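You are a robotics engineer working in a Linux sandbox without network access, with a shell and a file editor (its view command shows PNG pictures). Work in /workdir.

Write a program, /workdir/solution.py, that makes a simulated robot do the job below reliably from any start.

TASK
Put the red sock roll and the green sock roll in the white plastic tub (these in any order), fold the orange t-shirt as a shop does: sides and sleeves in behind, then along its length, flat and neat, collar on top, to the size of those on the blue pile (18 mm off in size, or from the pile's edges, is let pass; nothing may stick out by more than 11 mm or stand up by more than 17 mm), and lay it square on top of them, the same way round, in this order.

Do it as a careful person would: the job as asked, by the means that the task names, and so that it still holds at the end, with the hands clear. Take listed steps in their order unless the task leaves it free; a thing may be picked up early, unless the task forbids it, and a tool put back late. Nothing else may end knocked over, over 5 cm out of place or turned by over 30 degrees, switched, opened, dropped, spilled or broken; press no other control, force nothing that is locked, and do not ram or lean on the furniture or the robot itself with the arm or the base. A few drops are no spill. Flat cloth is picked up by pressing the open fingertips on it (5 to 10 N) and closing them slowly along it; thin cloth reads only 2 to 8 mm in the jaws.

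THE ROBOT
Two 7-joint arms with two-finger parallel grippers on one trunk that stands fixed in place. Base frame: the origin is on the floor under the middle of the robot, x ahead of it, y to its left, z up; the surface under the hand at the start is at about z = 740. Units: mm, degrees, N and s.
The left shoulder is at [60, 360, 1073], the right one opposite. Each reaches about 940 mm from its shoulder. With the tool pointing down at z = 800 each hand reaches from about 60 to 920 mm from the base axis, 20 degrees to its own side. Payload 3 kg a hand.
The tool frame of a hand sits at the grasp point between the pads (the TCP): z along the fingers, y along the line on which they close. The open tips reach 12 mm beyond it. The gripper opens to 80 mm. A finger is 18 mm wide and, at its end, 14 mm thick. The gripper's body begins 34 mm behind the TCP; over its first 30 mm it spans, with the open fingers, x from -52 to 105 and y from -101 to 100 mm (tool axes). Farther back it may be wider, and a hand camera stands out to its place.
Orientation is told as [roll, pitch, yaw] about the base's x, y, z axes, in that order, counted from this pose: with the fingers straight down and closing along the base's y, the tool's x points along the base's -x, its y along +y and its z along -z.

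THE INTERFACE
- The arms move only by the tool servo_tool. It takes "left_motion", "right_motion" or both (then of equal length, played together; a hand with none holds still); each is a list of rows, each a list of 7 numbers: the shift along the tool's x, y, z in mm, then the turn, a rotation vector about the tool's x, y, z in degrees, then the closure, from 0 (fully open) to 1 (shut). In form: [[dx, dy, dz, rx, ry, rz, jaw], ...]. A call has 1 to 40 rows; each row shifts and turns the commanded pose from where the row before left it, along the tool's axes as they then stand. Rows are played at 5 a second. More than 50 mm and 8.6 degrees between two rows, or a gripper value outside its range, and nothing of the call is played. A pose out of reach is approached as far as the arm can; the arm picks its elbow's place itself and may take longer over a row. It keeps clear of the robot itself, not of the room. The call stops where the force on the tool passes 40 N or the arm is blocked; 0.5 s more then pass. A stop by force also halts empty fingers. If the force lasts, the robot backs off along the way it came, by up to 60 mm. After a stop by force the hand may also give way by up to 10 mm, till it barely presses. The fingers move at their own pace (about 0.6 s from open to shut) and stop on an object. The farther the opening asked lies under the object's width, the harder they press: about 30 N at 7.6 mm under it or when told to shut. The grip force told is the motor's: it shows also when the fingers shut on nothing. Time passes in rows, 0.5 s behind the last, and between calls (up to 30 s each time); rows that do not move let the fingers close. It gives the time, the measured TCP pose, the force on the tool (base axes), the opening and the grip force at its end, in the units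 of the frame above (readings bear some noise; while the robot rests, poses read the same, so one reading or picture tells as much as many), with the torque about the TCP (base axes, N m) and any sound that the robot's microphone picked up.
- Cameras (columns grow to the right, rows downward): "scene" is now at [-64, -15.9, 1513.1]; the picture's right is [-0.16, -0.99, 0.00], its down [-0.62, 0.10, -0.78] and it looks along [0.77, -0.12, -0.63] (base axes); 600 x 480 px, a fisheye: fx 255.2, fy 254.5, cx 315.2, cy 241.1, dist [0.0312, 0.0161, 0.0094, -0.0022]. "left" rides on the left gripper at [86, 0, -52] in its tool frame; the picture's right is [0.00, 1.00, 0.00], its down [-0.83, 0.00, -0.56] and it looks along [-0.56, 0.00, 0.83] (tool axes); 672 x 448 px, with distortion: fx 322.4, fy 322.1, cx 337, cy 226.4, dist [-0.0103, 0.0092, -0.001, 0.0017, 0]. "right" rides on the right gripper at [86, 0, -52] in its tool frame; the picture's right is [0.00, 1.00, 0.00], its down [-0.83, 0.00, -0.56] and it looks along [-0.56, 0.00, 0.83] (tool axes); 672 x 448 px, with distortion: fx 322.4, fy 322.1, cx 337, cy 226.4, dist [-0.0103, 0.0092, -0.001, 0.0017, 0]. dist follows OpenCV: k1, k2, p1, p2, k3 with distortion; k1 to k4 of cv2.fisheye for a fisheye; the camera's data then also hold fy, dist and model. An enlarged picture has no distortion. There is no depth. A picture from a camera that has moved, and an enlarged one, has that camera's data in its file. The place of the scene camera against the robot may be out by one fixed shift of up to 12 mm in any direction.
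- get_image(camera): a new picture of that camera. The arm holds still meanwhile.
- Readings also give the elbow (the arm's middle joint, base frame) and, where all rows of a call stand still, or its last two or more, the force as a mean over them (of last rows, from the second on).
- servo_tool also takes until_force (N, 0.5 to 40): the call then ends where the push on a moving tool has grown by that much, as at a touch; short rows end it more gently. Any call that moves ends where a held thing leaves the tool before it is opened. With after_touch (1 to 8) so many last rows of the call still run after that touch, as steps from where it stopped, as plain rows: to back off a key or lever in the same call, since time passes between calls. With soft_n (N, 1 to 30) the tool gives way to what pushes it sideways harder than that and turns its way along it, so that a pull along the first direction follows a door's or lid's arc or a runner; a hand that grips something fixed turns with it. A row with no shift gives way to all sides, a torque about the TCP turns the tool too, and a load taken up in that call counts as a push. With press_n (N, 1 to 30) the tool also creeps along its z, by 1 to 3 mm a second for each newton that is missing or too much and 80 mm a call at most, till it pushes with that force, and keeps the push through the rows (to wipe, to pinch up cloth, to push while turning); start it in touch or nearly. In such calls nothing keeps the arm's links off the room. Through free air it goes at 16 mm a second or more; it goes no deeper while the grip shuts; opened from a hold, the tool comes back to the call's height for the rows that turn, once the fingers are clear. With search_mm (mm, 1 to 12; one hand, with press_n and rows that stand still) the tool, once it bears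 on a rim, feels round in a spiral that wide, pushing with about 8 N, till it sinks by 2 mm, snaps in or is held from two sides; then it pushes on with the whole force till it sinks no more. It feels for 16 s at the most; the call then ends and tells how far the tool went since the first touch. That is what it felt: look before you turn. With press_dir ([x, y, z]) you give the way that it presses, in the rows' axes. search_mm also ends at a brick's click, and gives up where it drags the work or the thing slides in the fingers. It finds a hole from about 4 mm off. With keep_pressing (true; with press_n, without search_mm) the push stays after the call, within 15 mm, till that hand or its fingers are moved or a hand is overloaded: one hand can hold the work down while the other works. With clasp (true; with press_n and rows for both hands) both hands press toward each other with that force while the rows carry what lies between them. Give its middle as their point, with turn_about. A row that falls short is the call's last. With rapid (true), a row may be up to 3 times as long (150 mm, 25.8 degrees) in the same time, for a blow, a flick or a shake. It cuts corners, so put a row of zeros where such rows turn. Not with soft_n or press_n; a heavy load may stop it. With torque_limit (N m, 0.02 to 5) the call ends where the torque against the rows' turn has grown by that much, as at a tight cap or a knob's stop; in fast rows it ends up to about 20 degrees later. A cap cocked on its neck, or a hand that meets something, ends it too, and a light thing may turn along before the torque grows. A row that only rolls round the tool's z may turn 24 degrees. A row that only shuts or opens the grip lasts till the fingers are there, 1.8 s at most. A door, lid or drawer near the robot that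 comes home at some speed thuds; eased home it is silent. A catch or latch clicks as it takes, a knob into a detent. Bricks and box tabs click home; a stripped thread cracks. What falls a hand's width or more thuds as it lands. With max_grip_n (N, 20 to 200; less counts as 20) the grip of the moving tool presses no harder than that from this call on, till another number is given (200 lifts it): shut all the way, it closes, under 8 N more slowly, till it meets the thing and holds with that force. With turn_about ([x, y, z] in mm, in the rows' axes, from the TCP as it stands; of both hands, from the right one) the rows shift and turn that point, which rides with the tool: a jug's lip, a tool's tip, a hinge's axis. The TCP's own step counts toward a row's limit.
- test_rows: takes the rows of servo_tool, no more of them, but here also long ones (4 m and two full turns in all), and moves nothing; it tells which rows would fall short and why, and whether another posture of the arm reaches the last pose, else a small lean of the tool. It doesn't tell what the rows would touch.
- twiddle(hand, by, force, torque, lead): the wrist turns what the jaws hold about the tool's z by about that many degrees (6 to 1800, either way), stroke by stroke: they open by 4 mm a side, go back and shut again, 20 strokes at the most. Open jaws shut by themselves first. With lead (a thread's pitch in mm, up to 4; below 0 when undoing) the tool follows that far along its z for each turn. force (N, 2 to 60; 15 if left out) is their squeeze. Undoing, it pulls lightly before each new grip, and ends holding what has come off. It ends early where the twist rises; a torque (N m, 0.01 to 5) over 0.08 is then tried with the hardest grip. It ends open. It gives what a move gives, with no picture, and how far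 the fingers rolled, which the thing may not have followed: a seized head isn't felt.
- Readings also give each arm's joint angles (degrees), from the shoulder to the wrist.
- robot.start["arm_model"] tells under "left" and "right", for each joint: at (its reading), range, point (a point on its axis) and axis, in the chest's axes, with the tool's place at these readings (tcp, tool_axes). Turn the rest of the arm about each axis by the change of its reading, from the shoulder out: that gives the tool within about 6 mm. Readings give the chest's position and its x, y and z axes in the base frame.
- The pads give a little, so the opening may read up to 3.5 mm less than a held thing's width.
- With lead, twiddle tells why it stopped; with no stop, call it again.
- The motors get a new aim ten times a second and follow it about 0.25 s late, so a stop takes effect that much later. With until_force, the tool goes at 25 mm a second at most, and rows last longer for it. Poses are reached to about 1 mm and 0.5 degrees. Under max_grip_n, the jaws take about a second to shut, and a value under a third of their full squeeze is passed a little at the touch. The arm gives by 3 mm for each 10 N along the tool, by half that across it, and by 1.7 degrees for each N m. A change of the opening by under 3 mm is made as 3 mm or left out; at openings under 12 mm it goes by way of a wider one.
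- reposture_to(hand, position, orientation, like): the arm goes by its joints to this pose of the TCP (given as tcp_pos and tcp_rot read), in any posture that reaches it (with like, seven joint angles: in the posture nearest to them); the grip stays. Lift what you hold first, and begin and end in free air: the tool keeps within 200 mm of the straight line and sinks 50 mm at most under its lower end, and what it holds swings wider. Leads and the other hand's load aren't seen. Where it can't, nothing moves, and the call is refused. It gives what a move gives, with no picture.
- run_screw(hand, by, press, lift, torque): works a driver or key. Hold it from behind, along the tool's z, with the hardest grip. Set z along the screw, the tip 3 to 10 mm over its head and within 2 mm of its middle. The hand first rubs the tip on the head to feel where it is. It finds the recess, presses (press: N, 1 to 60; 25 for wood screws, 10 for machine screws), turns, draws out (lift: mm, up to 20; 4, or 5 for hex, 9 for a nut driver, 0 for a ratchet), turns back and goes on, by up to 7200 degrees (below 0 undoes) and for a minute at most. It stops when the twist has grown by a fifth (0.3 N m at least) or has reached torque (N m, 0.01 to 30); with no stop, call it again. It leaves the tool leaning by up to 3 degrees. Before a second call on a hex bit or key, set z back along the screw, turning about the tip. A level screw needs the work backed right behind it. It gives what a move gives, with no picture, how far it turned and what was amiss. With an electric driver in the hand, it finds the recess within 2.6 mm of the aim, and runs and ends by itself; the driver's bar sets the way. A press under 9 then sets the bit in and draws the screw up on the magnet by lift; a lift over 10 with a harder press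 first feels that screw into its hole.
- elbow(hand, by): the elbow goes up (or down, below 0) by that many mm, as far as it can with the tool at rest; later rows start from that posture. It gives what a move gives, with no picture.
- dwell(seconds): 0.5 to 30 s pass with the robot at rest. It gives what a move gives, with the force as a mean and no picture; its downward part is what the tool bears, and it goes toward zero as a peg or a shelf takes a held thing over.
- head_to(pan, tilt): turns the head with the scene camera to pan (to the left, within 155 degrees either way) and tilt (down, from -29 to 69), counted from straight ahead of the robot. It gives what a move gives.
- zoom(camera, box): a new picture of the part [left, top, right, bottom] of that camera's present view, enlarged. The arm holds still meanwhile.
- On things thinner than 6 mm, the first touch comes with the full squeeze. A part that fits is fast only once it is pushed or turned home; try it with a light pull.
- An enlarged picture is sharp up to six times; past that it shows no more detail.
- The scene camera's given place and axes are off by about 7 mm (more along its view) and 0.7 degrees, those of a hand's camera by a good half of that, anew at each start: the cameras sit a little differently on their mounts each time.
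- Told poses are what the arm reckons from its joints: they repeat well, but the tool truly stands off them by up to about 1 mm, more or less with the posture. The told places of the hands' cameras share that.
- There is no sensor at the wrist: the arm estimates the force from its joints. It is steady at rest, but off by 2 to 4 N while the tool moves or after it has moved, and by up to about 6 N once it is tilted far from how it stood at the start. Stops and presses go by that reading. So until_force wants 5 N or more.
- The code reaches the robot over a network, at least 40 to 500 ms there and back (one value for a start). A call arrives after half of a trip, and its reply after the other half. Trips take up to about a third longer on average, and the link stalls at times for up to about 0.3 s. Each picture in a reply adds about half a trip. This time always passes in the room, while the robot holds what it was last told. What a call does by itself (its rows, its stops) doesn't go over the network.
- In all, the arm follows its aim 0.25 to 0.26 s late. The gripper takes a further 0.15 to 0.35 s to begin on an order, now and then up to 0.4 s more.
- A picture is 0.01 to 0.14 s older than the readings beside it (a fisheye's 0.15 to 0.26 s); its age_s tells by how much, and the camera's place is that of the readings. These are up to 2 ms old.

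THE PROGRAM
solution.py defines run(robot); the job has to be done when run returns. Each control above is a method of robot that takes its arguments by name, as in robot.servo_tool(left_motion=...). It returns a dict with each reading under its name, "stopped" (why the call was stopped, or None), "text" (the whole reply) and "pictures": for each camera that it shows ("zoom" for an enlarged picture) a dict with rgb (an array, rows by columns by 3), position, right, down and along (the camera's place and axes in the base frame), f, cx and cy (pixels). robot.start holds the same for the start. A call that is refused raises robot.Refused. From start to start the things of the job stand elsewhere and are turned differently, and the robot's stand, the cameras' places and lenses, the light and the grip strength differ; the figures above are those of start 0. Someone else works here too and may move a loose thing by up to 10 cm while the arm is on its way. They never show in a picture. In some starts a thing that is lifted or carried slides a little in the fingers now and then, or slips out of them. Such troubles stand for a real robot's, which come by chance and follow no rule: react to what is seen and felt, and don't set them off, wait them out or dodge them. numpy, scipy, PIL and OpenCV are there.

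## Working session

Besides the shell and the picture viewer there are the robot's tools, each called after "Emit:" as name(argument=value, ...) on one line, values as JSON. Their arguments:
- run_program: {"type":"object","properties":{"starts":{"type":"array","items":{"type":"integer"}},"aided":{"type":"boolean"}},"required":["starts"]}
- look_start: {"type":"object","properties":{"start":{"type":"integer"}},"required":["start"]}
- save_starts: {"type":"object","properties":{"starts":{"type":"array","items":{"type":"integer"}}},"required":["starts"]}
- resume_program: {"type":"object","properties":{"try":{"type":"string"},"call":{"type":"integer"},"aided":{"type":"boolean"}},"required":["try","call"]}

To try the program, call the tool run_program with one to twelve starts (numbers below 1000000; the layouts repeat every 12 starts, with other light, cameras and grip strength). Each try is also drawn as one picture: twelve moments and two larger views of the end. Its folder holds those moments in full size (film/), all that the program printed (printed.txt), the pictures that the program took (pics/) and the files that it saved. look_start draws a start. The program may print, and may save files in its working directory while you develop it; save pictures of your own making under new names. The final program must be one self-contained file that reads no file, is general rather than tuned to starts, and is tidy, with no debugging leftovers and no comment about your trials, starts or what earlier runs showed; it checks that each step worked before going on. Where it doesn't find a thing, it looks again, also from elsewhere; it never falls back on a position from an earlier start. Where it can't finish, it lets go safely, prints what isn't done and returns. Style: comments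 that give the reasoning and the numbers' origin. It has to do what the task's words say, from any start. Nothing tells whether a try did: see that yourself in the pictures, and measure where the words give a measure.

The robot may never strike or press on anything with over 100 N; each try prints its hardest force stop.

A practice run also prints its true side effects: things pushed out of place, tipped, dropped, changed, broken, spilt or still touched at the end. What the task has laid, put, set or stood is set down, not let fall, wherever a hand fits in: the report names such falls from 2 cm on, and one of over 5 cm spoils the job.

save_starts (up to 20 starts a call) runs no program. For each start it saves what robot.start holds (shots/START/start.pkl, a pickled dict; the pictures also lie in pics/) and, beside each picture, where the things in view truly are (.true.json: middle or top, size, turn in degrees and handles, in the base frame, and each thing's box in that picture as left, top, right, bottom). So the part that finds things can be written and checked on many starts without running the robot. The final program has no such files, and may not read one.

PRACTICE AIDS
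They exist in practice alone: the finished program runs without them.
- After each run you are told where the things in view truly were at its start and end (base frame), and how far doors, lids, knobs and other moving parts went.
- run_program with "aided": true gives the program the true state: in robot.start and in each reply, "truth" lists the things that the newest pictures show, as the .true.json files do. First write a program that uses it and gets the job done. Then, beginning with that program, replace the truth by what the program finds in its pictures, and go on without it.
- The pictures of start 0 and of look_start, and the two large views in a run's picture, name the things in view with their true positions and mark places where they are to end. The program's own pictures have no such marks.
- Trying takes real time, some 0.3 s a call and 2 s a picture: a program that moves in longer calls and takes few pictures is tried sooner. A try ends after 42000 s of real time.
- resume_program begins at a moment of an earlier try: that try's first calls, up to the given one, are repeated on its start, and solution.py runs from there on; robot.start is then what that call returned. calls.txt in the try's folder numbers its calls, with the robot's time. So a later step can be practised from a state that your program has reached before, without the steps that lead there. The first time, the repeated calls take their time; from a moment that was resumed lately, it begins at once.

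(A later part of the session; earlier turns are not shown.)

```bash
cd /workdir && cat src/spy.py build.sh fake.py ed.py pk.py packet.py stage.py show.py mkstate.py; ls runs; cat layouts.py | head -40
```

```text
import time as _time, json as _json
_LOG = open("log.txt", "a"); _ST = open("state.jsonl", "a")
def print(*a):
    _LOG.write(" ".join(str(x) for x in a) + "\n"); _LOG.flush()
np.set_printoptions(precision=1, suppress=True, linewidth=200)
PEEK = globals().get("PEEK", False)
_CELL = []
_init = Cell.__init__
def _init2(self, robot):
    _init(self, robot); _CELL.append(self)
Cell.__init__ = _init2
def _box(b): return [list(map(float, b.middle)), float(b.turn), float(b.length), float(b.width), float(b.top)]
def _dump(n):
    if _CELL:
        c = _CELL[-1]
        _ST.write(_json.dumps(dict(n=n, errors={h: list(map(float, e)) for h, e in c.errors.items()}, boxes={k: _box(b) for k, b in c.boxes.items()},
            home={k: _box(b) for k, b in getattr(c, "home", {}).items()}, front=None if c.front is None else float(c.front), left_edge=float(min(c.left_edge, 9999)), lane=float(getattr(c, "lane", 0) or 0), hem=float(c.hem or 0),
            yaw={h: float(v) for h, v in c.arms.yaw.items()}, opening={h: float(v) for h, v in c.arms.opening.items()})) + "\n"); _ST.flush()
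def restore(robot, s):
    c = Cell(robot); c.errors = {h: np.array(e) for h, e in s["errors"].items()}; c.boxes = {k: Box(*b) for k, b in s["boxes"].items()}
    c.home = {k: Box(*b) for k, b in s["home"].items()}; c.front = c.arms.front = s["front"]; c.left_edge = s.get("left_edge", 9999); c.lane = s["lane"]; c.hem = s["hem"]; c.arms.yaw = s["yaw"]; c.arms.opening = s["opening"]
    robot._n = s["n"]
    return c
def peek(cell, box=(165, 70, 465, 370)):
    cell.robot.zoom(camera="scene", box=list(box))
class Spy:
    def __init__(self, robot):
        self._r = robot; self.start = robot.start; self.Refused = robot.Refused; self._t = robot.start["time"]; self._n = 0; self._w = _time.time()
    def __getattr__(self, name):
        def call(**k):
            _dump(self._n)
            r = getattr(self._r, name)(**k); self._n += 1
            s = "  #%d %s t=%.1f(+%.1f) w=%.0f" % (self._n, name[:5], r.get("time", self._t), r.get("time", self._t) - self._t, _time.time() - self._w); self._t = r.get("time", self._t)
            if name == "servo_tool":
                s += " %dr " % len(k.get("left_motion") or k.get("right_motion")) + " ".join(n for n in k if "motion" not in n)
                for h in HANDS:
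                    if h + "_motion" in k:
                        s += " %s%s%s w%.1f F%s" % (h[0].upper(), np.round(r[h + "_tcp_pos"]).astype(int), np.round(r[h + "_tcp_rot"]).astype(int), r[h + "_width"], np.round(r[h + "_ft_force"]).astype(int)) + " e%s" % np.round(r[h + "_elbow"]).astype(int)
                s += " " + " ".join(l[:170] for l in r["text"].split("\n") if not l.startswith(("time", "left_", "right_", "chest", "head", "left joints", "right joints", "truth", "stops so far")))
            elif name in ("elbow", "reposture_to"):
                h = k["hand"]; s += " %s %s%s e%s q%s " % (h, np.round(r[h + "_tcp_pos"]).astype(int), np.round(r[h + "_tcp_rot"]).astype(int), np.round(r[h + "_elbow"]).astype(int), np.round(r[h + "_joint angles"]).astype(int))
                s += " ".join(l[:170] for l in r["text"].split("\n") if not l.startswith(("time", "left_", "right_", "chest", "head", "left joints", "right joints", "truth", "stops so far")))
            elif name in ("get_image", "zoom"):
                s += " " + k["camera"]
                for t in r.get("truth") or []:
                    if "orange" in t.get("name", "") and t["lies_open"] != 0.19: s += " TRUTH %s top %d open %.2f" % (np.array(t["own_corners"] + [t["neck"]]).astype(int).tolist(), t["top_z"], t["lies_open"]) + (" CORNERS %s" % np.array(t["corners"]).astype(int).tolist() if t["lies_open"] < 0.65 else "")
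                    if "blue" in t.get("name", "") and t["centre"][2] > 765: s += " BLUE %s %s" % (t["centre"][:2], t["yaw"])
            print(s)
            if PEEK and name == "servo_tool" and not set(k) & {"press_n"} and any(0.8 < r[h + "_width"] < 14 and r[h + "_tcp_pos"][2] > 880 for h in HANDS):
                self.zoom(camera="scene", box=[165, 70, 465, 370])
            return r
        return call
_run = run
def run(robot):
    spy = Spy(robot)
    try:
        if robot.start['time'] == 0 and globals().get("HEAD", True): spy.head_to(pan=3, tilt=35)
        _run(spy)
    except Exception:
        import traceback; print(traceback.format_exc()); raise
    finally:
        _dump(spy._n)
#!/bin/sh
# build.sh tail.py [more]  -> dev solution with logging
cd /workdir; cat src/[a-y]_*.py "$@" src/spy.py > solution.py; python3 -m py_compile solution.py
"""kinematic stand-in for the robot, with drawn pictures: checks code paths and reach only"""
import sys, glob, pickle, numpy as np, cv2, kin
from scipy.spatial.transform import Rotation as Rot
from layouts import L
def load(tail):
    g={}; src=''.join(open(f).read() for f in sorted(glob.glob('/workdir/src/[a-y]_*.py')))+(open('/workdir/src/starts.py').read()+open(tail).read() if tail else '')
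    open('/tmp/sol.py','w').write(src); exec(compile(src,'/tmp/sol.py','exec'),g); return g
DOWN=np.diag([-1.,1,-1])
class Fake:
    class Refused(Exception): pass
    def __init__(s,g,n,ik=True):
        s.g=g; s.start=pickle.load(open(f'/workdir/shots/{n}/start.pkl','rb')); s.ik=ik
        s.p={h:np.array(s.start[h+'_tcp_pos'],float) for h in('left','right')}; s.R={h:DOWN.copy() for h in s.p}; s.w={h:80. for h in s.p}; s.q={h:None for h in s.p}
        B=g['Box']; l=dict(L[n]); l.setdefault('pile',(678,-334,-90))
        s.box={'pile':B(l['pile'][:2],l['pile'][2]+90,226,205,781),'basket':B(l['basket'][:2],l['basket'][2]+90,310,234,800),'tub':B(l['tub'][:2],l['tub'][2],182,129,785)}
        s.edge=l['pile'][1]+910; s.shirt=s.box['basket'].middle+np.array([[-90,-70],[90,-70],[90,70],[-90,70]]); s.z=780; s.t=0; s.grip=4.0
    def reply(s):
        r={'stopped':None,'text':'','time':s.t}
        for h in s.p:
            r[h+'_tcp_pos']=s.p[h].copy(); r[h+'_tcp_rot']=Rot.from_matrix(s.R[h]@DOWN).as_euler('xyz',degrees=True); r[h+'_width']=s.w[h]; r[h+'_ft_force']=[0,0,0]; r[h+'_elbow']=[0,0,0]
        return r
    def servo_tool(s,left_motion=None,right_motion=None,**k):
        M={h:m for h,m in(('left',left_motion),('right',right_motion)) if m}; n=len(next(iter(M.values()))); assert n<=40 and all(len(m)==n for m in M.values())
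        for i in range(n):
            for h,m in M.items():
                r=np.array(m[i]); assert np.linalg.norm(r[:3])<=50 and np.linalg.norm(r[3:6])<=8.6,(h,r)
                s.p[h]=s.p[h]+s.R[h]@r[:3]; s.R[h]=s.R[h]@Rot.from_rotvec(r[3:6],degrees=True).as_matrix(); s.w[h]=max(80*(1-r[6]),s.grip)
                if s.ik and np.abs(r[:6]).max()>0.01:
                    s.q[h],e,a,_=kin.ik(h,s.p[h],s.R[h],s.q[h],it=22)
                    if e>3 or a>2: print('  !! IK',h,np.round(s.p[h]),np.round(Rot.from_matrix(s.R[h]@DOWN).as_euler('xyz',degrees=True)),'err %.0f %.0f'%(e,a),np.round(s.q[h]))
                P=s.p[h]+s.g['BODY']@s.R[h].T
                c=min([P[P[:,0]>520,2].min(initial=999)-740]+[np.maximum(b.gap(P),P[:,2]-b.top).min() for b in s.box.values()])
                if c<3: print('  !! body',h,np.round(s.p[h]),'%.0f'%c)
            d=np.linalg.norm(s.p['left']-s.p['right'])
            if d<250 and not getattr(s,'close',0): print('  !! hands %.0f'%d,np.round(s.p['left']),np.round(s.p['right']))
        s.t+=n*0.2+1.0
        return s.reply()
    def elbow(s,**k): return s.reply()
    def reposture_to(s,**k): return s.reply()
    def get_image(s,camera):
        R=s.R[camera]; pic=dict(position=s.p[camera]+R@[86,0,-52],right=R@[0,1,0],down=R@[-.829,0,-.559],along=R@[-.559,0,.829],f=322.,cx=337.,cy=226.)
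        im=np.full((448,672,3),60,np.uint8)
        def poly(P,z,c):
            P=np.asarray(P,float); P=np.vstack([np.linspace(a,b,12) for a,b in zip(P,np.roll(P,-1,0))]); Q=np.c_[P,np.full(len(P),z)]
            Q=Q[(Q-pic['position'])@pic['along']>20]
            if len(Q)>2: cv2.fillPoly(im,[np.round(np.clip(np.stack(s.g['project'](pic,Q),1),-5000,5000)*16).astype(np.int32)],c,cv2.LINE_AA,4)
        poly([[530,s.edge],[1370,s.edge],[1370,s.edge-1200],[530,s.edge-1200]],740,(160,128,92))
        for n,c in(('pile',(70,92,122)),('basket',(130,128,120)),('tub',(190,188,176))):
            for z in np.linspace(745,s.box[n].top,5): poly(s.box[n].corners(),z,c)
        poly(s.shirt,s.z,(210,143,66)); pic['rgb']=im; s.last=im
        return dict(s.reply(),pictures={camera:pic})
def stage(g,f):
    half=g['NECK']+g['SHOULDER']+g['CUFF']+[(187,200),(180,260),(180,g['LENGTH'])]; full=np.array(half+g['mirrored'](half),float); Lie=g['Lie']
    def after(name,fn,before=None):
        old=g[name]
        def new(*a,**k):
            print('>>',name,'t=%.0f'%f.t)
            if before: before(*a)
            r=old(*a,**k); fn(*a); return r
        g[name]=new
    def put(P,z=743): f.shirt=P; f.z=z
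    g['mount_errors']=lambda p:{h:np.zeros(6) for h in f.p}; g['put_socks_away']=lambda c:c.find('tub','right')
    y=f.box['basket'].middle[1]-117
    oc=g['carry']
    def carry(cell,*l,**k):
        if f.z==780: put(np.array([[650,y-330],[740,y-200],[700,y-60],[580,y-100]]))
        return oc(cell,*l,**k)
    g['carry']=carry
    after('take_end',lambda *a:0,lambda *a:put(np.array([[690,130],[700,-50],[600,-200],[590,0]])))
    after('lay_diagonal',lambda c,y:put(Lie((612,y-142),38).at(full)))
    after('spread',lambda c,lead,fur:put(Lie((745,c.lane-257),88).at(np.clip(full,(-999,0),(130,999))) if lead else Lie((808,c.lane-250),95).at(np.clip(full,(-999,0),(107,999)))))
    after('fold_near_side',lambda c,*a:put(Lie((653,c.hem-485),90).at(np.clip(full,(-105,0),(105,999)))))
    after('fold_in_half',lambda c:(put(g['Box']((653,c.hem-118),90,236,210,0).corners(),754),setattr(f,'close',0)),lambda *a:setattr(f,'close',1))
    after('draw_onto_pile',lambda *a:(put(f.box['pile'].corners(),795),setattr(f,'close',0)),lambda *a:setattr(f,'close',1))
    g['Sight'].ring=lambda s,lie:0.08 if lie.turn<92 else 0.0; g['peek']=lambda *a:0
    sl=g['Cell'].push
    def push(self,name,hand,contact,places):
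        goal=places[-1]; print('>> push',name,np.round(goal.middle),'%.0f'%goal.turn,'t=%.0f'%f.t); full=name; name=name.split()[-1]
        keep=f.box.pop(name); fd=self.find
        def find(*a): 
            if name=='pile' and f.z>790: f.shirt=keep.moved(goal.middle,goal.turn).corners()
            f.box[name]=keep.moved(goal.middle,goal.turn); del self.find; return fd(*a)
        self.find=find; return sl(self,full,hand,contact,places)
    g['Cell'].push=push
if __name__=='__main__':
    np.set_printoptions(precision=1,suppress=True,linewidth=200)
    for n in map(int,sys.argv[2:]):
        print('=====',n); g=load(sys.argv[1] if sys.argv[1]!='-' else None); f=Fake(g,n); stage(g,f)
        try: g['run'](f)
        except KeyError as e: print('KeyError',e); cv2.imwrite('/workdir/view/m.png',f.last[...,::-1])
        print('t=%.0f'%f.t)
def sub(p,a,b):
    s=open(p).read(); assert s.count(a)==1,(p,a,s.count(a)); open(p,'w').write(s.replace(a,b))
"""python3 pk.py RUN key index x0 x1 y0 y1 res z starts... : close plans of the picture before a note"""
from stage import *
from packet import fixed, line
run0,key,idx=sys.argv[1],sys.argv[2],int(sys.argv[3]); x0,x1,y0,y1,res,z=map(float,sys.argv[4:10])
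ims=[];lab=[]
for s in sys.argv[10:]:
    run='runs/%s_start%s'%(run0,s); b=before(run,key)
    if len(b)>idx and b:
        n,c,t,f=b[idx]; tz=re.search(r'top (\d+)',line(run,n))
        ims.append(planview(fixed(run,f,n),x0,x1,y0,y1,z=z,res=res,marks=t or ())); lab.append('s%s #%d top %s'%(s,n,tz[1] if tz else ''))
mont(ims,'view/a.png',4 if len(ims)>6 else 3,labels=lab)
"""python3 packet.py RUN starts... : plan of the packet on the pile"""
from stage import *
import json
def fixed(run,f,n):
    p=load_pic(f); st=[json.loads(l) for l in open(run+'/state.jsonl')][-1]; hand=re.search('left|right',os.path.basename(f))[0]
    R=np.stack([p['right'],p['down'],p['along']],1)@np.linalg.inv(np.array([[0,1,0],[-.829,0,-.559],[-.559,0,.829]]).T)
    return g['remounted'](dict(p,tool=R),np.array(st['errors'][hand]))
def line(run,n): return [l for l in open(run+'/log.txt') if l.startswith('  #%d '%n)][0]
if __name__=='__main__':
    ims=[];lab=[]
    for s in sys.argv[2:]:
        run='runs/%s_start%s'%(sys.argv[1],s)
        for n,c,t,f in before(run,'packet'):
            l=line(run,n); m=re.search(r'BLUE (\[.*?\]) (\S+)',l); c0=ast.literal_eval(m[1]) if m else [668,-250]
            im=planview(fixed(run,f,n),c0[0]-150,c0[0]+170,c0[1]-160,c0[1]+160,z=792,res=0.7,marks=t or ())
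            if m:
                b=g['Box'](c0,float(m[2]),215,244,0).corners(); cv2.polylines(im,[np.c_[(c0[1]+160-b[:,1])/0.7,(c0[0]+170-b[:,0])/0.7].astype(np.int32)],True,(255,0,0),1)
            tz=re.search(r'top (\d+)',l); ims.append(im); lab.append('s%s top %s'%(s,tz[1] if tz else ''))
    mont(ims,'view/a.png',4,labels=lab)
"""python3 stage.py RUN key starts... : plan views of the picture logged just before the note line `key`"""
from pv9 import *
import sys
def before(run,key):
    pics=pics_with_truth(run); last=None; out=[]; k=0
    for l in open(run+'/log.txt'):
        m=re.match(r'\s+#(\d+) (get_i|zoom)',l)
        if m:
            if m[2]=='get_i': last=pics[k]
            k+=1
        elif l.startswith(key): out.append(last)
    return out
if __name__=='__main__':
    ims=[];lab=[]
    for s in sys.argv[3:]:
        for n,c,t,f in before('runs/%s_start%s'%(sys.argv[1],s),sys.argv[2]):
            ims.append(planview(load_pic(f),480,980,-200,440,res=1.0,marks=t or ())); lab.append('s%s #%d'%(s,n))
    mont(ims,'view/a.png',3,labels=lab)
from pv9 import *
import sys
def show(run,first=0,last=999,cols=2,out='view/a.png',res=0.9,box=(470,960,-230,430)):
    ims=[];lab=[]
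    for n,c,t,f in pics_with_truth('runs/'+run):
        if not first<=n<=last: continue
        if c in('zoom','scene'):
            im=Image.open(f).convert('RGB'); h=int((box[1]-box[0])/res); ims.append(np.array(im.resize((int(im.width*h/im.height),h))))
        else: ims.append(planview(load_pic(f),*box,res=res,marks=t or ()))
        lab.append('%s #%d %s'%(run,n,c))
    return ims,lab
if __name__=='__main__':
    ims,lab=show(sys.argv[1],*map(int,sys.argv[2:4])); mont(ims,'view/a.png',3 if len(ims)>4 else 2,labels=lab)
import sys,json
for l in open('/workdir/runs/%s/state.jsonl'%sys.argv[1]):
    if json.loads(l)['n']==int(sys.argv[2]): last=l
print('\n\nSTATE =',repr(json.loads(last)))
002_start1
003_start0
004_start0
004_start2
004_start6
004_start7
005_start0
005_start1
005_start12
005_start13
005_start3
005_start5
005_start7
005_start9
006_start10
006_start2
006_start4
006_start6
007_start0
007_start1
007_start10
007_start2
007_start3
007_start4
007_start5
007_start7
008_start0
008_start10
008_start11
008_start2
008_start3
008_start4
008_start6
008_start8
009_start0
009_start1
009_start2
009_start4
009_start5
009_start6
009_start8
009_start9
010_start4
011_start0
011_start1
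011_start10
011_start11
011_start2
011_start3
011_start4
011_start5
011_start6
011_start7
011_start8
011_start9
012_start0
012_start1
012_start10
012_start11
012_start2
012_start3
012_start4
012_start5
012_start6
012_start7
012_start8
012_start9
013_start0
013_start1
013_start10
013_start11
013_start2
013_start3
013_start4
013_start5
013_start6
013_start7
013_start8
013_start9
014_start0
015_start2
016_start0
016_start1
016_start11
016_start2
016_start3
016_start6
016_start8
017_start0
017_start1
017_start2
017_start3
018_start0
018_start1
018_start10
018_start11
018_start2
018_start3
018_start4
018_start5
018_start6
018_start7
018_start8
018_start9
import json, numpy as np
key={'red sock roll':'red','green sock roll':'green','tub':'tub','basket':'basket','pile':'blue'}
L={}
for s in range(12):
    T=[]
    for cam in ('scene','left','right'): T+=json.load(open(f'/workdir/shots/{s}/pics/000_{cam}.true.json'))['things']
    L[s]={}
    for n,k in key.items():
        t=sorted([t for t in T if k in t['name']],key=lambda t:-t.get('centre',t.get('top'))[2])
        if t: L[s][n]=(*t[0].get('centre',t[0].get('top'))[:2],t[0]['yaw'])
    if s==0: T0=T
if __name__=='__main__':
    for t in T0[:8]: print(json.dumps(t)[:500])
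    for s in L: print(s,' '.join('%s %s'%(n[:3],np.round(v).astype(int).tolist()) for n,v in L[s].items()))
```

```bash
cd /workdir && cp -r src src_v7
ls runs/018_start4* | head -30; sed -n 1,200p runs/018_start4/log.txt | cut -c1-230 | tail -120
```

```text
calls.txt
film
film.png
log.txt
pics
printed.txt
solution.py
state.jsonl
  #38 get_i t=69.1(+0.0) w=214 right BLUE [678.0, -482.0] -95.0
  #39 servo t=71.9(+2.8) w=219 2r  R[ 743 -287  816][ 0 26 88] w75.6 F[ 0 -1  1] e[ 349 -335 1224] 
  #40 servo t=74.6(+2.7) w=226 6r until_force R[ 745 -286  766][ 0 26 87] w75.6 F[0 1 2] e[ 363 -331 1192] 
  #41 servo t=76.0(+1.4) w=231 1r  R[ 744 -285  765][ 0 26 87] w41.6 F[0 0 2] e[ 363 -332 1192] 
  #42 servo t=77.7(+1.7) w=240 4r  R[ 744 -285  866][ 0 26 88] w32.0 F[-1  0  2] e[ 336 -336 1246] 
  #43 servo t=80.9(+3.2) w=257 11r  R[ 822 -397 1061][  0  25 177] w32.0 F[2 1 0] e[ 276 -448 1301] 
  #44 get_i t=80.9(+0.0) w=259 right BLUE [678.0, -482.0] -95.0
  #45 servo t=83.6(+2.7) w=272 8r  R[ 920 -436  819][  0  26 174] w32.0 F[2 1 0] e[ 378 -431 1090] 
  #46 servo t=86.1(+2.5) w=285 6r until_force R[ 920 -437  774][  0  28 174] w32.0 F[0 2 0] e[ 380 -425 1056] 
  #47 servo t=87.5(+1.4) w=291 1r  R[ 919 -436  773][  0  29 174] w59.6 F[0 2 0] e[ 379 -428 1059] 
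  #48 servo t=89.2(+1.7) w=297 4r  R[ 919 -436  865][  0  29 174] w59.6 F[0 1 1] e[ 371 -440 1130] 
  #49 servo t=91.0(+1.8) w=303 5r  R[ 822 -397 1061][  0  25 177] w80.0 F[ 1  1 -1] e[ 277 -448 1301] 
  #50 get_i t=91.0(+0.0) w=304 right BLUE [678.0, -482.0] -95.0
  #51 servo t=92.6(+1.6) w=308 2r  L[ 671  269 1115][0 6 0] w80.0 F[0 1 0] e[ 221  354 1357] 
  #52 get_i t=92.6(+0.0) w=310 left BLUE [678.0, -482.0] -95.0
  #53 servo t=101.3(+8.7) w=518 26r  L[711 260 805][  0   0 -12] w6.4 F[ 1  0 -1] e[ 330  361 1257] R[ 500 -540 1042][0 0 0] w80.0 F[ 1  2 -1] e[  96 -340 1397] 
  #54 servo t=109.8(+8.5) w=832 37r  L[661  54 872][0 0 0] w47.6 F[0 0 0] e[ 306  292 1277] 
  #55 servo t=111.9(+2.1) w=851 7r  L[ 671  269 1114][0 6 0] w79.6 F[-1  0 -2] e[ 220  358 1358] 
  #56 get_i t=111.9(+0.0) w=853 left TRUTH [[707, -92, 742], [718, 31, 758], [649, -160, 746], [755, -97, 741], [617, -45, 760]] top 801 open 0.24 CORNERS [[705, 95, 758], [549, 36, 747], [639, -163, 748], [810, -47, 747]] BLUE [6
  #57 servo t=114.3(+2.4) w=859 6r  L[544 304 867][  0   0 -11] w79.6 F[0 1 0] e[ 201  364 1368] 
  #58 servo t=115.9(+1.6) w=864 5r  L[546 305 790][  0   0 -11] w79.6 F[ 0 -1  0] e[ 260  377 1331] 
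  #59 servo t=120.0(+4.1) w=881 17r  L[885 270 790][ -1 -13   0] w79.6 F[-1 -1 -1] e[ 385  339 1097] 
  #60 servo t=120.9(+0.9) w=884 1r  L[873 270 789][ -1 -13   0] w79.6 F[ 0  0 -1] e[ 383  342 1121] 
  #61 servo t=124.1(+3.2) w=892 9r  L[ 669  270 1115][  0 -14   0] w79.6 F[ 2  0 -2] e[ 158  349 1384] 
  #62 get_i t=124.1(+0.0) w=894 left TRUTH [[707, -92, 742], [718, 31, 758], [649, -160, 746], [755, -97, 741], [617, -45, 760]] top 801 open 0.24 CORNERS [[705, 95, 758], [549, 36, 747], [639, -163, 748], [810, -47, 747]] BLUE [6
room [[1046.5  258.7] 0.0 313x234] [[ 674.9 -482.6] -5.0 232x208] 135.5
  #63 elbow t=125.5(+1.4) w=898 left [ 669  270 1115][  0 -14   0] e[ 158  349 1384] q[ -7   3  16 112  -4  51  11] left hand out of reach, approached as far as the arm can: row 1
  #64 elbow t=126.6(+1.1) w=900 right [ 500 -540 1042][0 0 0] e[  96 -340 1397] q[-52 -12  29 135   7  56 -27] right hand out of reach, approached as far as the arm can: row 1
  #65 servo t=129.5(+2.9) w=908 10r  R[ 672 -120 1116][ 0 10  0] w80.0 F[-1  1  0] e[ 288 -350 1307] 
  #66 get_i t=129.5(+0.0) w=909 right TRUTH [[707, -92, 742], [718, 31, 758], [649, -160, 746], [755, -97, 741], [617, -45, 760]] top 801 open 0.24 CORNERS [[705, 95, 758], [549, 36, 747], [639, -163, 748], [810, -47, 747]]
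  #67 servo t=133.4(+3.9) w=932 14r  R[ 644 -147  760][ 0  0 80] w46.4 F[0 1 0] e[ 352 -410 1211] 
  #68 servo t=136.9(+3.5) w=1055 8r press_n R[ 644 -146  754][ 0  0 80] w4.0 F[1 3 6] e[ 353 -408 1209] 
  #69 servo t=145.5(+8.6) w=1361 36r  L[ 500  542 1044][0 0 0] w79.6 F[-2 -2 -1] e[  81  371 1399] R[ 600 -310 1029][ 0  0 55] w4.0 F[ 0  1 -1] e[ 154 -370 1386] 
  #70 servo t=148.4(+2.9) w=1447 11r  L[ 671  100 1114][ 0 10  0] w79.6 F[ 3  0 -2] e[ 274  303 1313] 
  #71 get_i t=148.4(+0.0) w=1453 left TRUTH [[666, 51, 742], [659, -105, 754], [593, -323, 1020], [769, -4, 741], [644, -241, 779]] top 1032 open 0.28 CORNERS [[596, 19, 749], [589, -324, 1021], [631, -304, 935], [782, 4, 745]] BL
  #72 servo t=152.9(+4.5) w=1555 17r  L[664  31 761][   0    0 -101] w45.2 F[ 0  1 -1] e[ 354  294 1198] 
  #73 servo t=160.0(+7.1) w=1740 8r press_n L[664  30 754][   0    0 -102] w4.4 F[-2  0  8] e[ 356  292 1193] 
  #74 servo t=162.9(+2.9) w=1819 11r  L[ 719  271 1168][  0   0 -85] w4.4 F[-1  0  0] e[ 250  372 1338] R[ 721 -191 1172][ 0  0 85] w4.0 F[0 1 0] e[ 289 -382 1304] 
  #75 servo t=165.5(+2.6) w=1881 6r until_force L[ 721  300 1172][  0   0 -85] w4.4 F[ 1 -2  0] e[ 249  378 1339] R[ 720 -220 1171][ 0  0 85] w4.0 F[ 0  1 -2] e[ 279 -396 1312] 
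  #76 servo t=171.7(+6.2) w=2043 23r  L[857 289 826][  3   0 -85] w4.4 F[2 0 0] e[ 383  360 1120] R[ 831 -159  873][-2 -1 85] w48.4 F[ 0  2 -1] e[ 353 -226 1127] 
  #77 servo t=174.6(+2.9) w=2117 11r  R[ 673  -28 1116][ 0 10  0] w80.0 F[0 2 0] e[ 264 -171 1245] 
  #78 get_i t=174.6(+0.0) w=2123 right TRUTH [[856, 309, 815], [729, 159, 756], [826, -208, 745], [517, 179, 745], [621, -87, 742]] top 831 open 0.56 CORNERS [[518, 190, 743], [571, -56, 742], [826, -208, 745], [856, 311, 824]]
sleeve [[607.2 -96.5] 41.5 m2.3] [[624.1 225.9] -77.5 m5.6]
  #79 servo t=178.0(+3.4) w=2210 11r  R[568  12 760][ 0  0 42] w40.0 F[0 2 0] e[ 169  -75 1191] 
  #80 servo t=180.7(+2.7) w=2296 8r press_n R[569  13 755][ 0  0 41] w3.6 F[0 0 8] e[ 170  -74 1187] 
  #81 servo t=184.0(+3.3) w=2381 12r  L[ 621  345 1212][  0   0 -85] w4.4 F[ 0 -1 -1] e[ 141  357 1389] R[ 623  -72 1148][ 0  0 85] w3.2 F[-1  1 -1] e[ 160 -196 1337] 
  #82 servo t=185.2(+1.2) w=2406 2r until_force L[ 620  349 1213][  0   0 -85] w4.4 F[0 1 0] e[ 140  357 1390] R[ 620  -77 1152][ 0  0 85] w3.2 F[ 0  2 -1] e[ 157 -201 1341] 
  #83 servo t=191.7(+6.5) w=2568 25r  L[878 347 880][  7  -1 -85] w47.6 F[ 1  2 -1] e[ 379  383 1139] R[829 -77 867][-8 -4 85] w48.4 F[0 1 0] e[ 339 -196 1118] 
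  #84 servo t=195.1(+3.4) w=2582 13r  L[ 674  114 1116][ 0 10  0] w77.6 F[2 0 0] e[ 271  306 1317] R[ 502 -541 1044][0 0 0] w80.0 F[0 0 0] e[ 174 -204 1336] 
  #85 get_i t=195.1(+0.0) w=2585 left TRUTH [[851, 365, 752], [657, 370, 752], [507, 7, 707], [728, 30, 750], [754, -105, 742]] top 774 open 0.74 BLUE [678.0, -482.0] -95.0
spread [[ 753.5 -119.8] 88.8 m0.8] [[ 722.  -140.4] 77.1 m1.1] 422.872 0.09799999743700027
  #86 servo t=199.7(+4.6) w=2603 17r  L[722 344 760][   0    0 -100] w40.0 F[ 2  1 -1] e[ 344  420 1222] R[647 -73 761][ 0  0 80] w40.0 F[-1  1  1] e[ 234 -107 1183] 
  #87 servo t=206.8(+7.1) w=2820 8r press_n L[723 344 755][   0    0 -100] w4.4 F[-2  2  8] e[ 346  421 1218] R[649 -72 755][ 0  0 80] w4.0 F[-1  0  8] e[ 236 -106 1179] 
  #88 servo t=209.5(+2.7) w=2892 10r  L[ 619  344 1147][  0   0 -85] w4.0 F[ 2 -2 -1] e[ 139  356 1390] R[ 621  -71 1147][ 0  0 85] w4.0 F[ 0  0 -1] e[ 155 -187 1333] 
  #89 servo t=210.6(+1.1) w=2914 2r until_force L[ 621  350 1153][  0   0 -85] w4.0 F[ 1 -1 -1] e[ 141  358 1389] R[ 620  -78 1152][ 0  0 85] w4.0 F[ 1 -1 -2] e[ 154 -190 1336] 
  #90 servo t=216.9(+6.3) w=3066 25r  L[838 350 865][  0   0 -85] w48.4 F[-1  1 -2] e[ 372  392 1165] R[877 -79 867][-21  -9  87] w48.0 F[ 0  2 -1] e[ 344 -201 1097] 
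  #91 servo t=221.3(+4.4) w=3077 14r  L[ 673  115 1114][ 0 10  0] w80.0 F[ 0 -1  0] e[ 268  306 1319] R[ 501 -540 1044][0 0 0] w78.0 F[-2  1  0] e[ 175 -200 1334] 
  #92 get_i t=221.3(+0.0) w=3081 left TRUTH [[583, 345, 742], [787, 356, 758], [733, -42, 749], [536, -41, 741], [807, -113, 742]] top 763 open 0.76 BLUE [678.0, -482.0] -95.0
spread [[ 816.8 -125.6] 96.5 m1.4] [[ 800.4 -125.4] 94.2 m0.6] 433.019 0.009999999776482582
far fold [91.0, 60.0] [96.0, 467.0] [[900.3 -55.7] 95.3 m0.0] 138.182 54.15 [[ 817.7 -123.8] 97.4 m1.5]
  #93 servo t=226.4(+5.1) w=3117 16r  L[596 333 762][  0   0 -41] w45.6 F[0 0 1] e[ 297  382 1297] R[548 -27 758][ 0  0 16] w46.0 F[0 1 0] e[ 129  -56 1172] 
  #94 servo t=230.4(+4.0) w=3215 8r press_n L[599 333 754][  0   0 -41] w3.6 F[3 1 8] e[ 302  381 1291] R[547 -26 755][ 0  0 16] w3.6 F[0 2 7] e[ 130  -56 1170] 
  #95 servo t=238.0(+7.6) w=3449 29r  L[594 356 867][  0   0 -41] w15.6 F[0 0 0] e[ 230  383 1351] R[678   2 866][ 0  0 16] w16.0 F[0 0 0] e[ 222  -93 1168] 
  #96 servo t=241.3(+3.3) w=3459 13r  L[ 671  116 1115][ 0 10  0] w79.6 F[ 0  2 -2] e[ 268  308 1320] R[ 501 -541 1041][0 0 0] w79.6 F[0 1 0] e[ 176 -199 1333] 
  #97 get_i t=241.3(+0.0) w=3461 left TRUTH [[582, 365, 777], [676, 362, 758], [591, -20, 748], [662, -7, 764], [653, -101, 742]] top 780 open 0.47 CORNERS [[746, 369, 754], [574, 364, 747], [584, -96, 741], [753, -94, 755]] BLUE 
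strip [[664.8 136.7] 90.8 498x184] [-87.0, -89.0] [89.0, 89.0] [177.0, 178.0] 225.638
shoulders [[85.0, 23.0], [-83.0, 28.0]]
  #98 servo t=248.0(+6.7) w=3479 25r  L[750  42 907][ -3  14 158] w39.6 F[ 0  3 -1] e[ 346  331 1228] R[ 579 -216  906][  3 -28   8] w36.8 F[-1  1  0] e[ 106 -114 1283] 
  #99 elbow t=249.6(+1.6) w=3485 left [750  42 907][ -3  14 158] e[ 316  267 1254] q[  17   42   10   86  -16   40 -166] left hand out of reach, approached as far as the arm can: row 1
  #100 elbow t=251.4(+1.8) w=3490 right [ 579 -216  906][  3 -28   8] e[ 171 -247 1359] q[-115  -16  140  139   71    4  -50] right hand out of reach, approached as far as the arm can: row 1
  #101 servo t=256.8(+5.4) w=3516 8r  L[750 -86 765][ -3  14 159] w39.6 F[ 0  0 -1] e[ 363  240 1049] R[580 -86 765][  3 -28   8] w36.8 F[0 3 0] e[  63  -34 1086] 
  #102 servo t=259.9(+3.1) w=3630 8r press_n L[759 -84 756][ -3  15 159] w3.2 F[-1  2 10] e[ 358  231 1037] R[585 -89 756][  3 -28   8] w2.8 F[ 0 -3  7] e[  70  -34 1079] the left forearm leant on something, up to 25 N
  #103 servo t=265.9(+6.0) w=4004 25r  L[754 329 872][  0  -1 159] w16.4 F[1 2 0] e[ 328  522 1165] R[578 320 880][  4 -28   8] w16.0 F[ 0  2 -1] e[ 167  -52 1083] the left forearm leant on something, up to 20 N
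  #104 servo t=268.0(+2.1) w=4012 3r  L[755 459 906][  0  -1 159] w16.4 F[ 0  0 -1] e[ 294  562 1179] R[578 189 906][  4 -28   8] w16.0 F[ 0  2 -1] e[  83  -47 1162] 
  #105 servo t=273.8(+5.8) w=4036 25r  L[ 672  239 1115][ 0 10  0] w77.6 F[1 0 0] e[ 260  408 1327] R[ 500 -540 1044][0 0 0] w77.6 F[ 0  1 -1] e[ 137 -253 1372] 
  #106 get_i t=273.8(+0.0) w=4038 left TRUTH [[621, 390, 787], [679, 383, 758], [604, 289, 757], [668, 205, 745], [653, 317, 778]] top 793 open 0.24 CORNERS [[751, 394, 751], [575, 381, 745], [583, 161, 745], [760, 160, 748]] BLUE
packet [[668.8 276.7] 92.6 250x184] [-90.0, -87.0] [90.0, 88.0] [181.0, 175.0] [[-120.0, 106.0], [-121.0, 106.0], [-123.0, 105.0], [-123.0, 110.0], [-119.0, 112.0]]
  #107 servo t=276.4(+2.6) w=4045 8r  L[ 500  540 1042][0 0 0] w77.6 F[ 0  1 -2] e[ 108  314 1393] 
  #108 servo t=278.1(+1.7) w=4050 5r  R[ 672 -482 1114][0 6 0] w77.6 F[-1  0  1] e[ 256 -287 1324] 
  #109 get_i t=278.1(+0.0) w=4051 right TRUTH [[621, 390, 787], [679, 383, 758], [604, 289, 757], [668, 205, 745], [653, 317, 778]] top 793 open 0.24 CORNERS [[751, 394, 751], [575, 381, 745], [583, 161, 745], [760, 160, 748]] BLU
  #110 servo t=281.4(+3.3) w=4059 11r  R[ 695 -623  867][  0 -15  82] w77.6 F[-1  1 -1] e[ 364 -346 1190] 
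  #111 servo t=283.5(+2.1) w=4067 7r  R[ 694 -623  762][  0 -15  81] w77.6 F[0 0 0] e[ 383 -342 1117] 
  #112 servo t=287.8(+4.3) w=4095 18r  R[ 704 -343  763][  0 -15 140] w77.6 F[ 1 -2  2] e[ 337 -201 1139] 
  #113 servo t=288.7(+0.9) w=4100 1r  R[ 712 -351  761][  0 -15 140] w77.6 F[-1  1 -1] e[ 343 -209 1133] 
  #114 servo t=293.6(+4.9) w=4122 20r  R[ 670 -298 1115][0 6 0] w77.6 F[-1  2 -1] e[ 249 -144 1230] 
  #115 get_i t=293.6(+0.0) w=4124 right TRUTH [[621, 390, 787], [679, 383, 758], [604, 289, 757], [668, 205, 745], [653, 317, 778]] top 793 open 0.24 CORNERS [[751, 394, 751], [575, 381, 745], [583, 161, 745], [760, 160, 748]] BLU
  #116 servo t=296.0(+2.4) w=4134 7r  R[ 535 -440  867][  0 -15  54] w77.6 F[ 0  2 -1] e[ 231 -122 1218] 
  #117 servo t=298.1(+2.1) w=4142 7r  R[ 535 -440  762][  0 -15  53] w77.6 F[0 0 0] e[ 270 -129 1169] 
  #118 servo t=301.9(+3.8) w=4162 15r  R[ 677 -290  765][  0 -15  93] w78.0 F[-2 -1  5] e[ 288 -135 1137] 
  #119 servo t=302.7(+0.8) w=4166 1r  R[ 676 -302  763][  0 -15  92] w77.6 F[ 0  0 -1] e[ 292 -139 1136] 
  #120 servo t=306.5(+3.8) w=4177 15r  R[ 670 -166 1115][0 6 0] w77.6 F[ 0 -1 -2] e[ 230 -124 1221] 
  #121 get_i t=306.5(+0.0) w=4179 right TRUTH [[621, 390, 787], [679, 383, 758], [604, 289, 757], [668, 205, 745], [653, 317, 778]] top 793 open 0.24 CORNERS [[751, 394, 751], [575, 381, 745], [583, 161, 745], [760, 160, 748]] BLU
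  #122 servo t=308.1(+1.6) w=4184 2r  R[ 674 -166 1115][ 0 16  1] w77.6 F[ 0  1 -1] e[ 271 -161 1223] 
  #123 get_i t=308.1(+0.0) w=4187 right TRUTH [[621, 390, 787], [679, 383, 758], [604, 289, 757], [668, 205, 745], [653, 317, 778]] top 793 open 0.24 CORNERS [[751, 394, 751], [575, 381, 745], [583, 161, 745], [760, 160, 748]] BLU
  #124 servo t=311.7(+3.6) w=4201 12r  R[ 634 -309  867][  0 -15  91] w77.6 F[-1  1 -1] e[ 244 -124 1204] 
  #125 servo t=313.8(+2.1) w=4208 7r  R[ 635 -310  762][  0 -15  90] w77.6 F[ 0  1 -1] e[ 271 -124 1151] 
  #126 servo t=316.3(+2.5) w=4219 8r  R[ 691 -204  764][  0 -15  93] w77.6 F[ 0  2 -1] e[ 273 -120 1133] stopped in row 8 (right hand): the force on the tool passed its limit at 40 N (the readings are from after the stop); the com
  #127 servo t=317.2(+0.9) w=4224 1r  R[ 690 -205  763][  0 -15  93] w77.6 F[ 0  1 -1] e[ 271 -118 1133] 
  #128 servo t=318.1(+0.9) w=4229 1r  R[ 691 -216  763][  0 -15  93] w77.6 F[0 1 0] e[ 275 -122 1134] 
  #129 servo t=321.8(+3.7) w=4241 15r  R[ 671  -77 1115][0 6 0] w77.6 F[ 0  0 -1] e[ 231 -125 1223] 
  #130 get_i t=321.8(+0.0) w=4243 right TRUTH [[621, 390, 787], [679, 383, 758], [604, 289, 757], [668, 205, 745], [653, 317, 778]] top 793 open 0.24 CORNERS [[751, 394, 751], [575, 381, 745], [583, 161, 745], [760, 160, 748]] BLU
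  #131 servo t=325.0(+3.2) w=4255 7r  R[ 523 -114  867][  0 -15  18] w77.6 F[-1  0  0] e[  16  -43 1139] 
  #132 servo t=327.2(+2.2) w=4262 7r  R[ 524 -116  762][  0 -15  18] w77.6 F[0 2 0] e[  37  -35 1093] 
  #133 servo t=329.7(+2.5) w=4273 5r  R[ 571 -108  763][  0 -15   7] w77.6 F[0 1 0] e[  77  -34 1086] 
  #134 servo t=330.7(+1.0) w=4276 1r  R[ 559 -111  763][  0 -15   7] w77.6 F[0 0 0] e[  67  -34 1090] 
  #135 servo t=333.9(+3.2) w=4286 9r  R[ 672  -94 1114][0 6 0] w77.6 F[0 1 0] e[ 228 -130 1233] 
  #136 get_i t=333.9(+0.0) w=4289 right TRUTH [[621, 390, 787], [679, 383, 758], [604, 289, 757], [668, 205, 745], [653, 317, 778]] top 793 open 0.24 CORNERS [[751, 394, 751], [575, 381, 745], [583, 161, 745], [760, 160, 748]] BLU
  #137 servo t=338.3(+4.4) w=4300 13r  R[655  66 867][  0  22 102] w77.6 F[-1  0  1] e[ 215  -74 1107] 
  #138 servo t=340.4(+2.1) w=4305 7r  R[656  68 762][  0  22 102] w77.6 F[0 1 1] e[ 228  -81 1052] 
  #139 servo t=341.9(+1.5) w=4311 4r  R[680  31 762][ 0 22 92] w77.6 F[-1  1  5] e[ 254  -98 1050] 
  #140 servo t=342.8(+0.9) w=4314 1r  R[679  43 762][ 0 22 92] w77.6 F[-1  0  0] e[ 261 -104 1046] 
  #141 servo t=346.7(+3.9) w=4327 15r  R[ 672 -100 1115][0 6 0] w77.6 F[-1  1  0] e[ 228 -131 1234] 
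  #142 get_i t=346.7(+0.0) w=4328 right TRUTH [[621, 390, 787], [679, 383, 758], [604, 289, 757], [668, 205, 745], [653, 317, 778]] top 793 open 0.24 CORNERS [[751, 394, 751], [575, 381, 745], [583, 161, 745], [760, 160, 748]] BLU
pile [[ 688.3 -103.8] 93.7 231x209]
  #143 servo t=350.2(+3.5) w=4337 8r  L[ 671  240 1115][ 0 10  0] w77.6 F[ 0 -1  0] e[ 260  412 1326] 
  #144 get_i t=350.2(+0.0) w=4338 left TRUTH [[621, 390, 787], [679, 383, 758], [604, 289, 757], [668, 205, 745], [653, 317, 778]] top 793 open 0.24 CORNERS [[751, 394, 751], [575, 381, 745], [583, 161, 745], [760, 160, 748]] BLUE
packet [[668.1 276.8] 92.0 249x185] [-89.0, -87.0] [91.0, 88.0] [181.0, 175.0] [[-120.0, 105.0], [-121.0, 105.0], [-123.0, 106.0], [-122.0, 111.0], [-118.0, 113.0]]
  #145 servo t=358.1(+7.9) w=4357 26r  L[580 293 905][  3 -28  -7] w31.6 F[-1  1 -2] e[ 196  401 1367] R[754  34 910][  -8   38 -164] w30.8 F[ 0  1 -2] e[ 176  -58 1028] right hand out of reach, approached as far as the arm can: r
TROUBLE a move was cut short: out of reach
  #146 zoom t=358.1(+0.0) w=4360 scene TRUTH [[621, 390, 787], [679, 383, 758], [604, 289, 757], [668, 205, 745], [653, 317, 778]] top 793 open 0.24 CORNERS [[751, 394, 751], [575, 381, 745], [583, 161, 745], [760, 160, 748]] BLUE
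```

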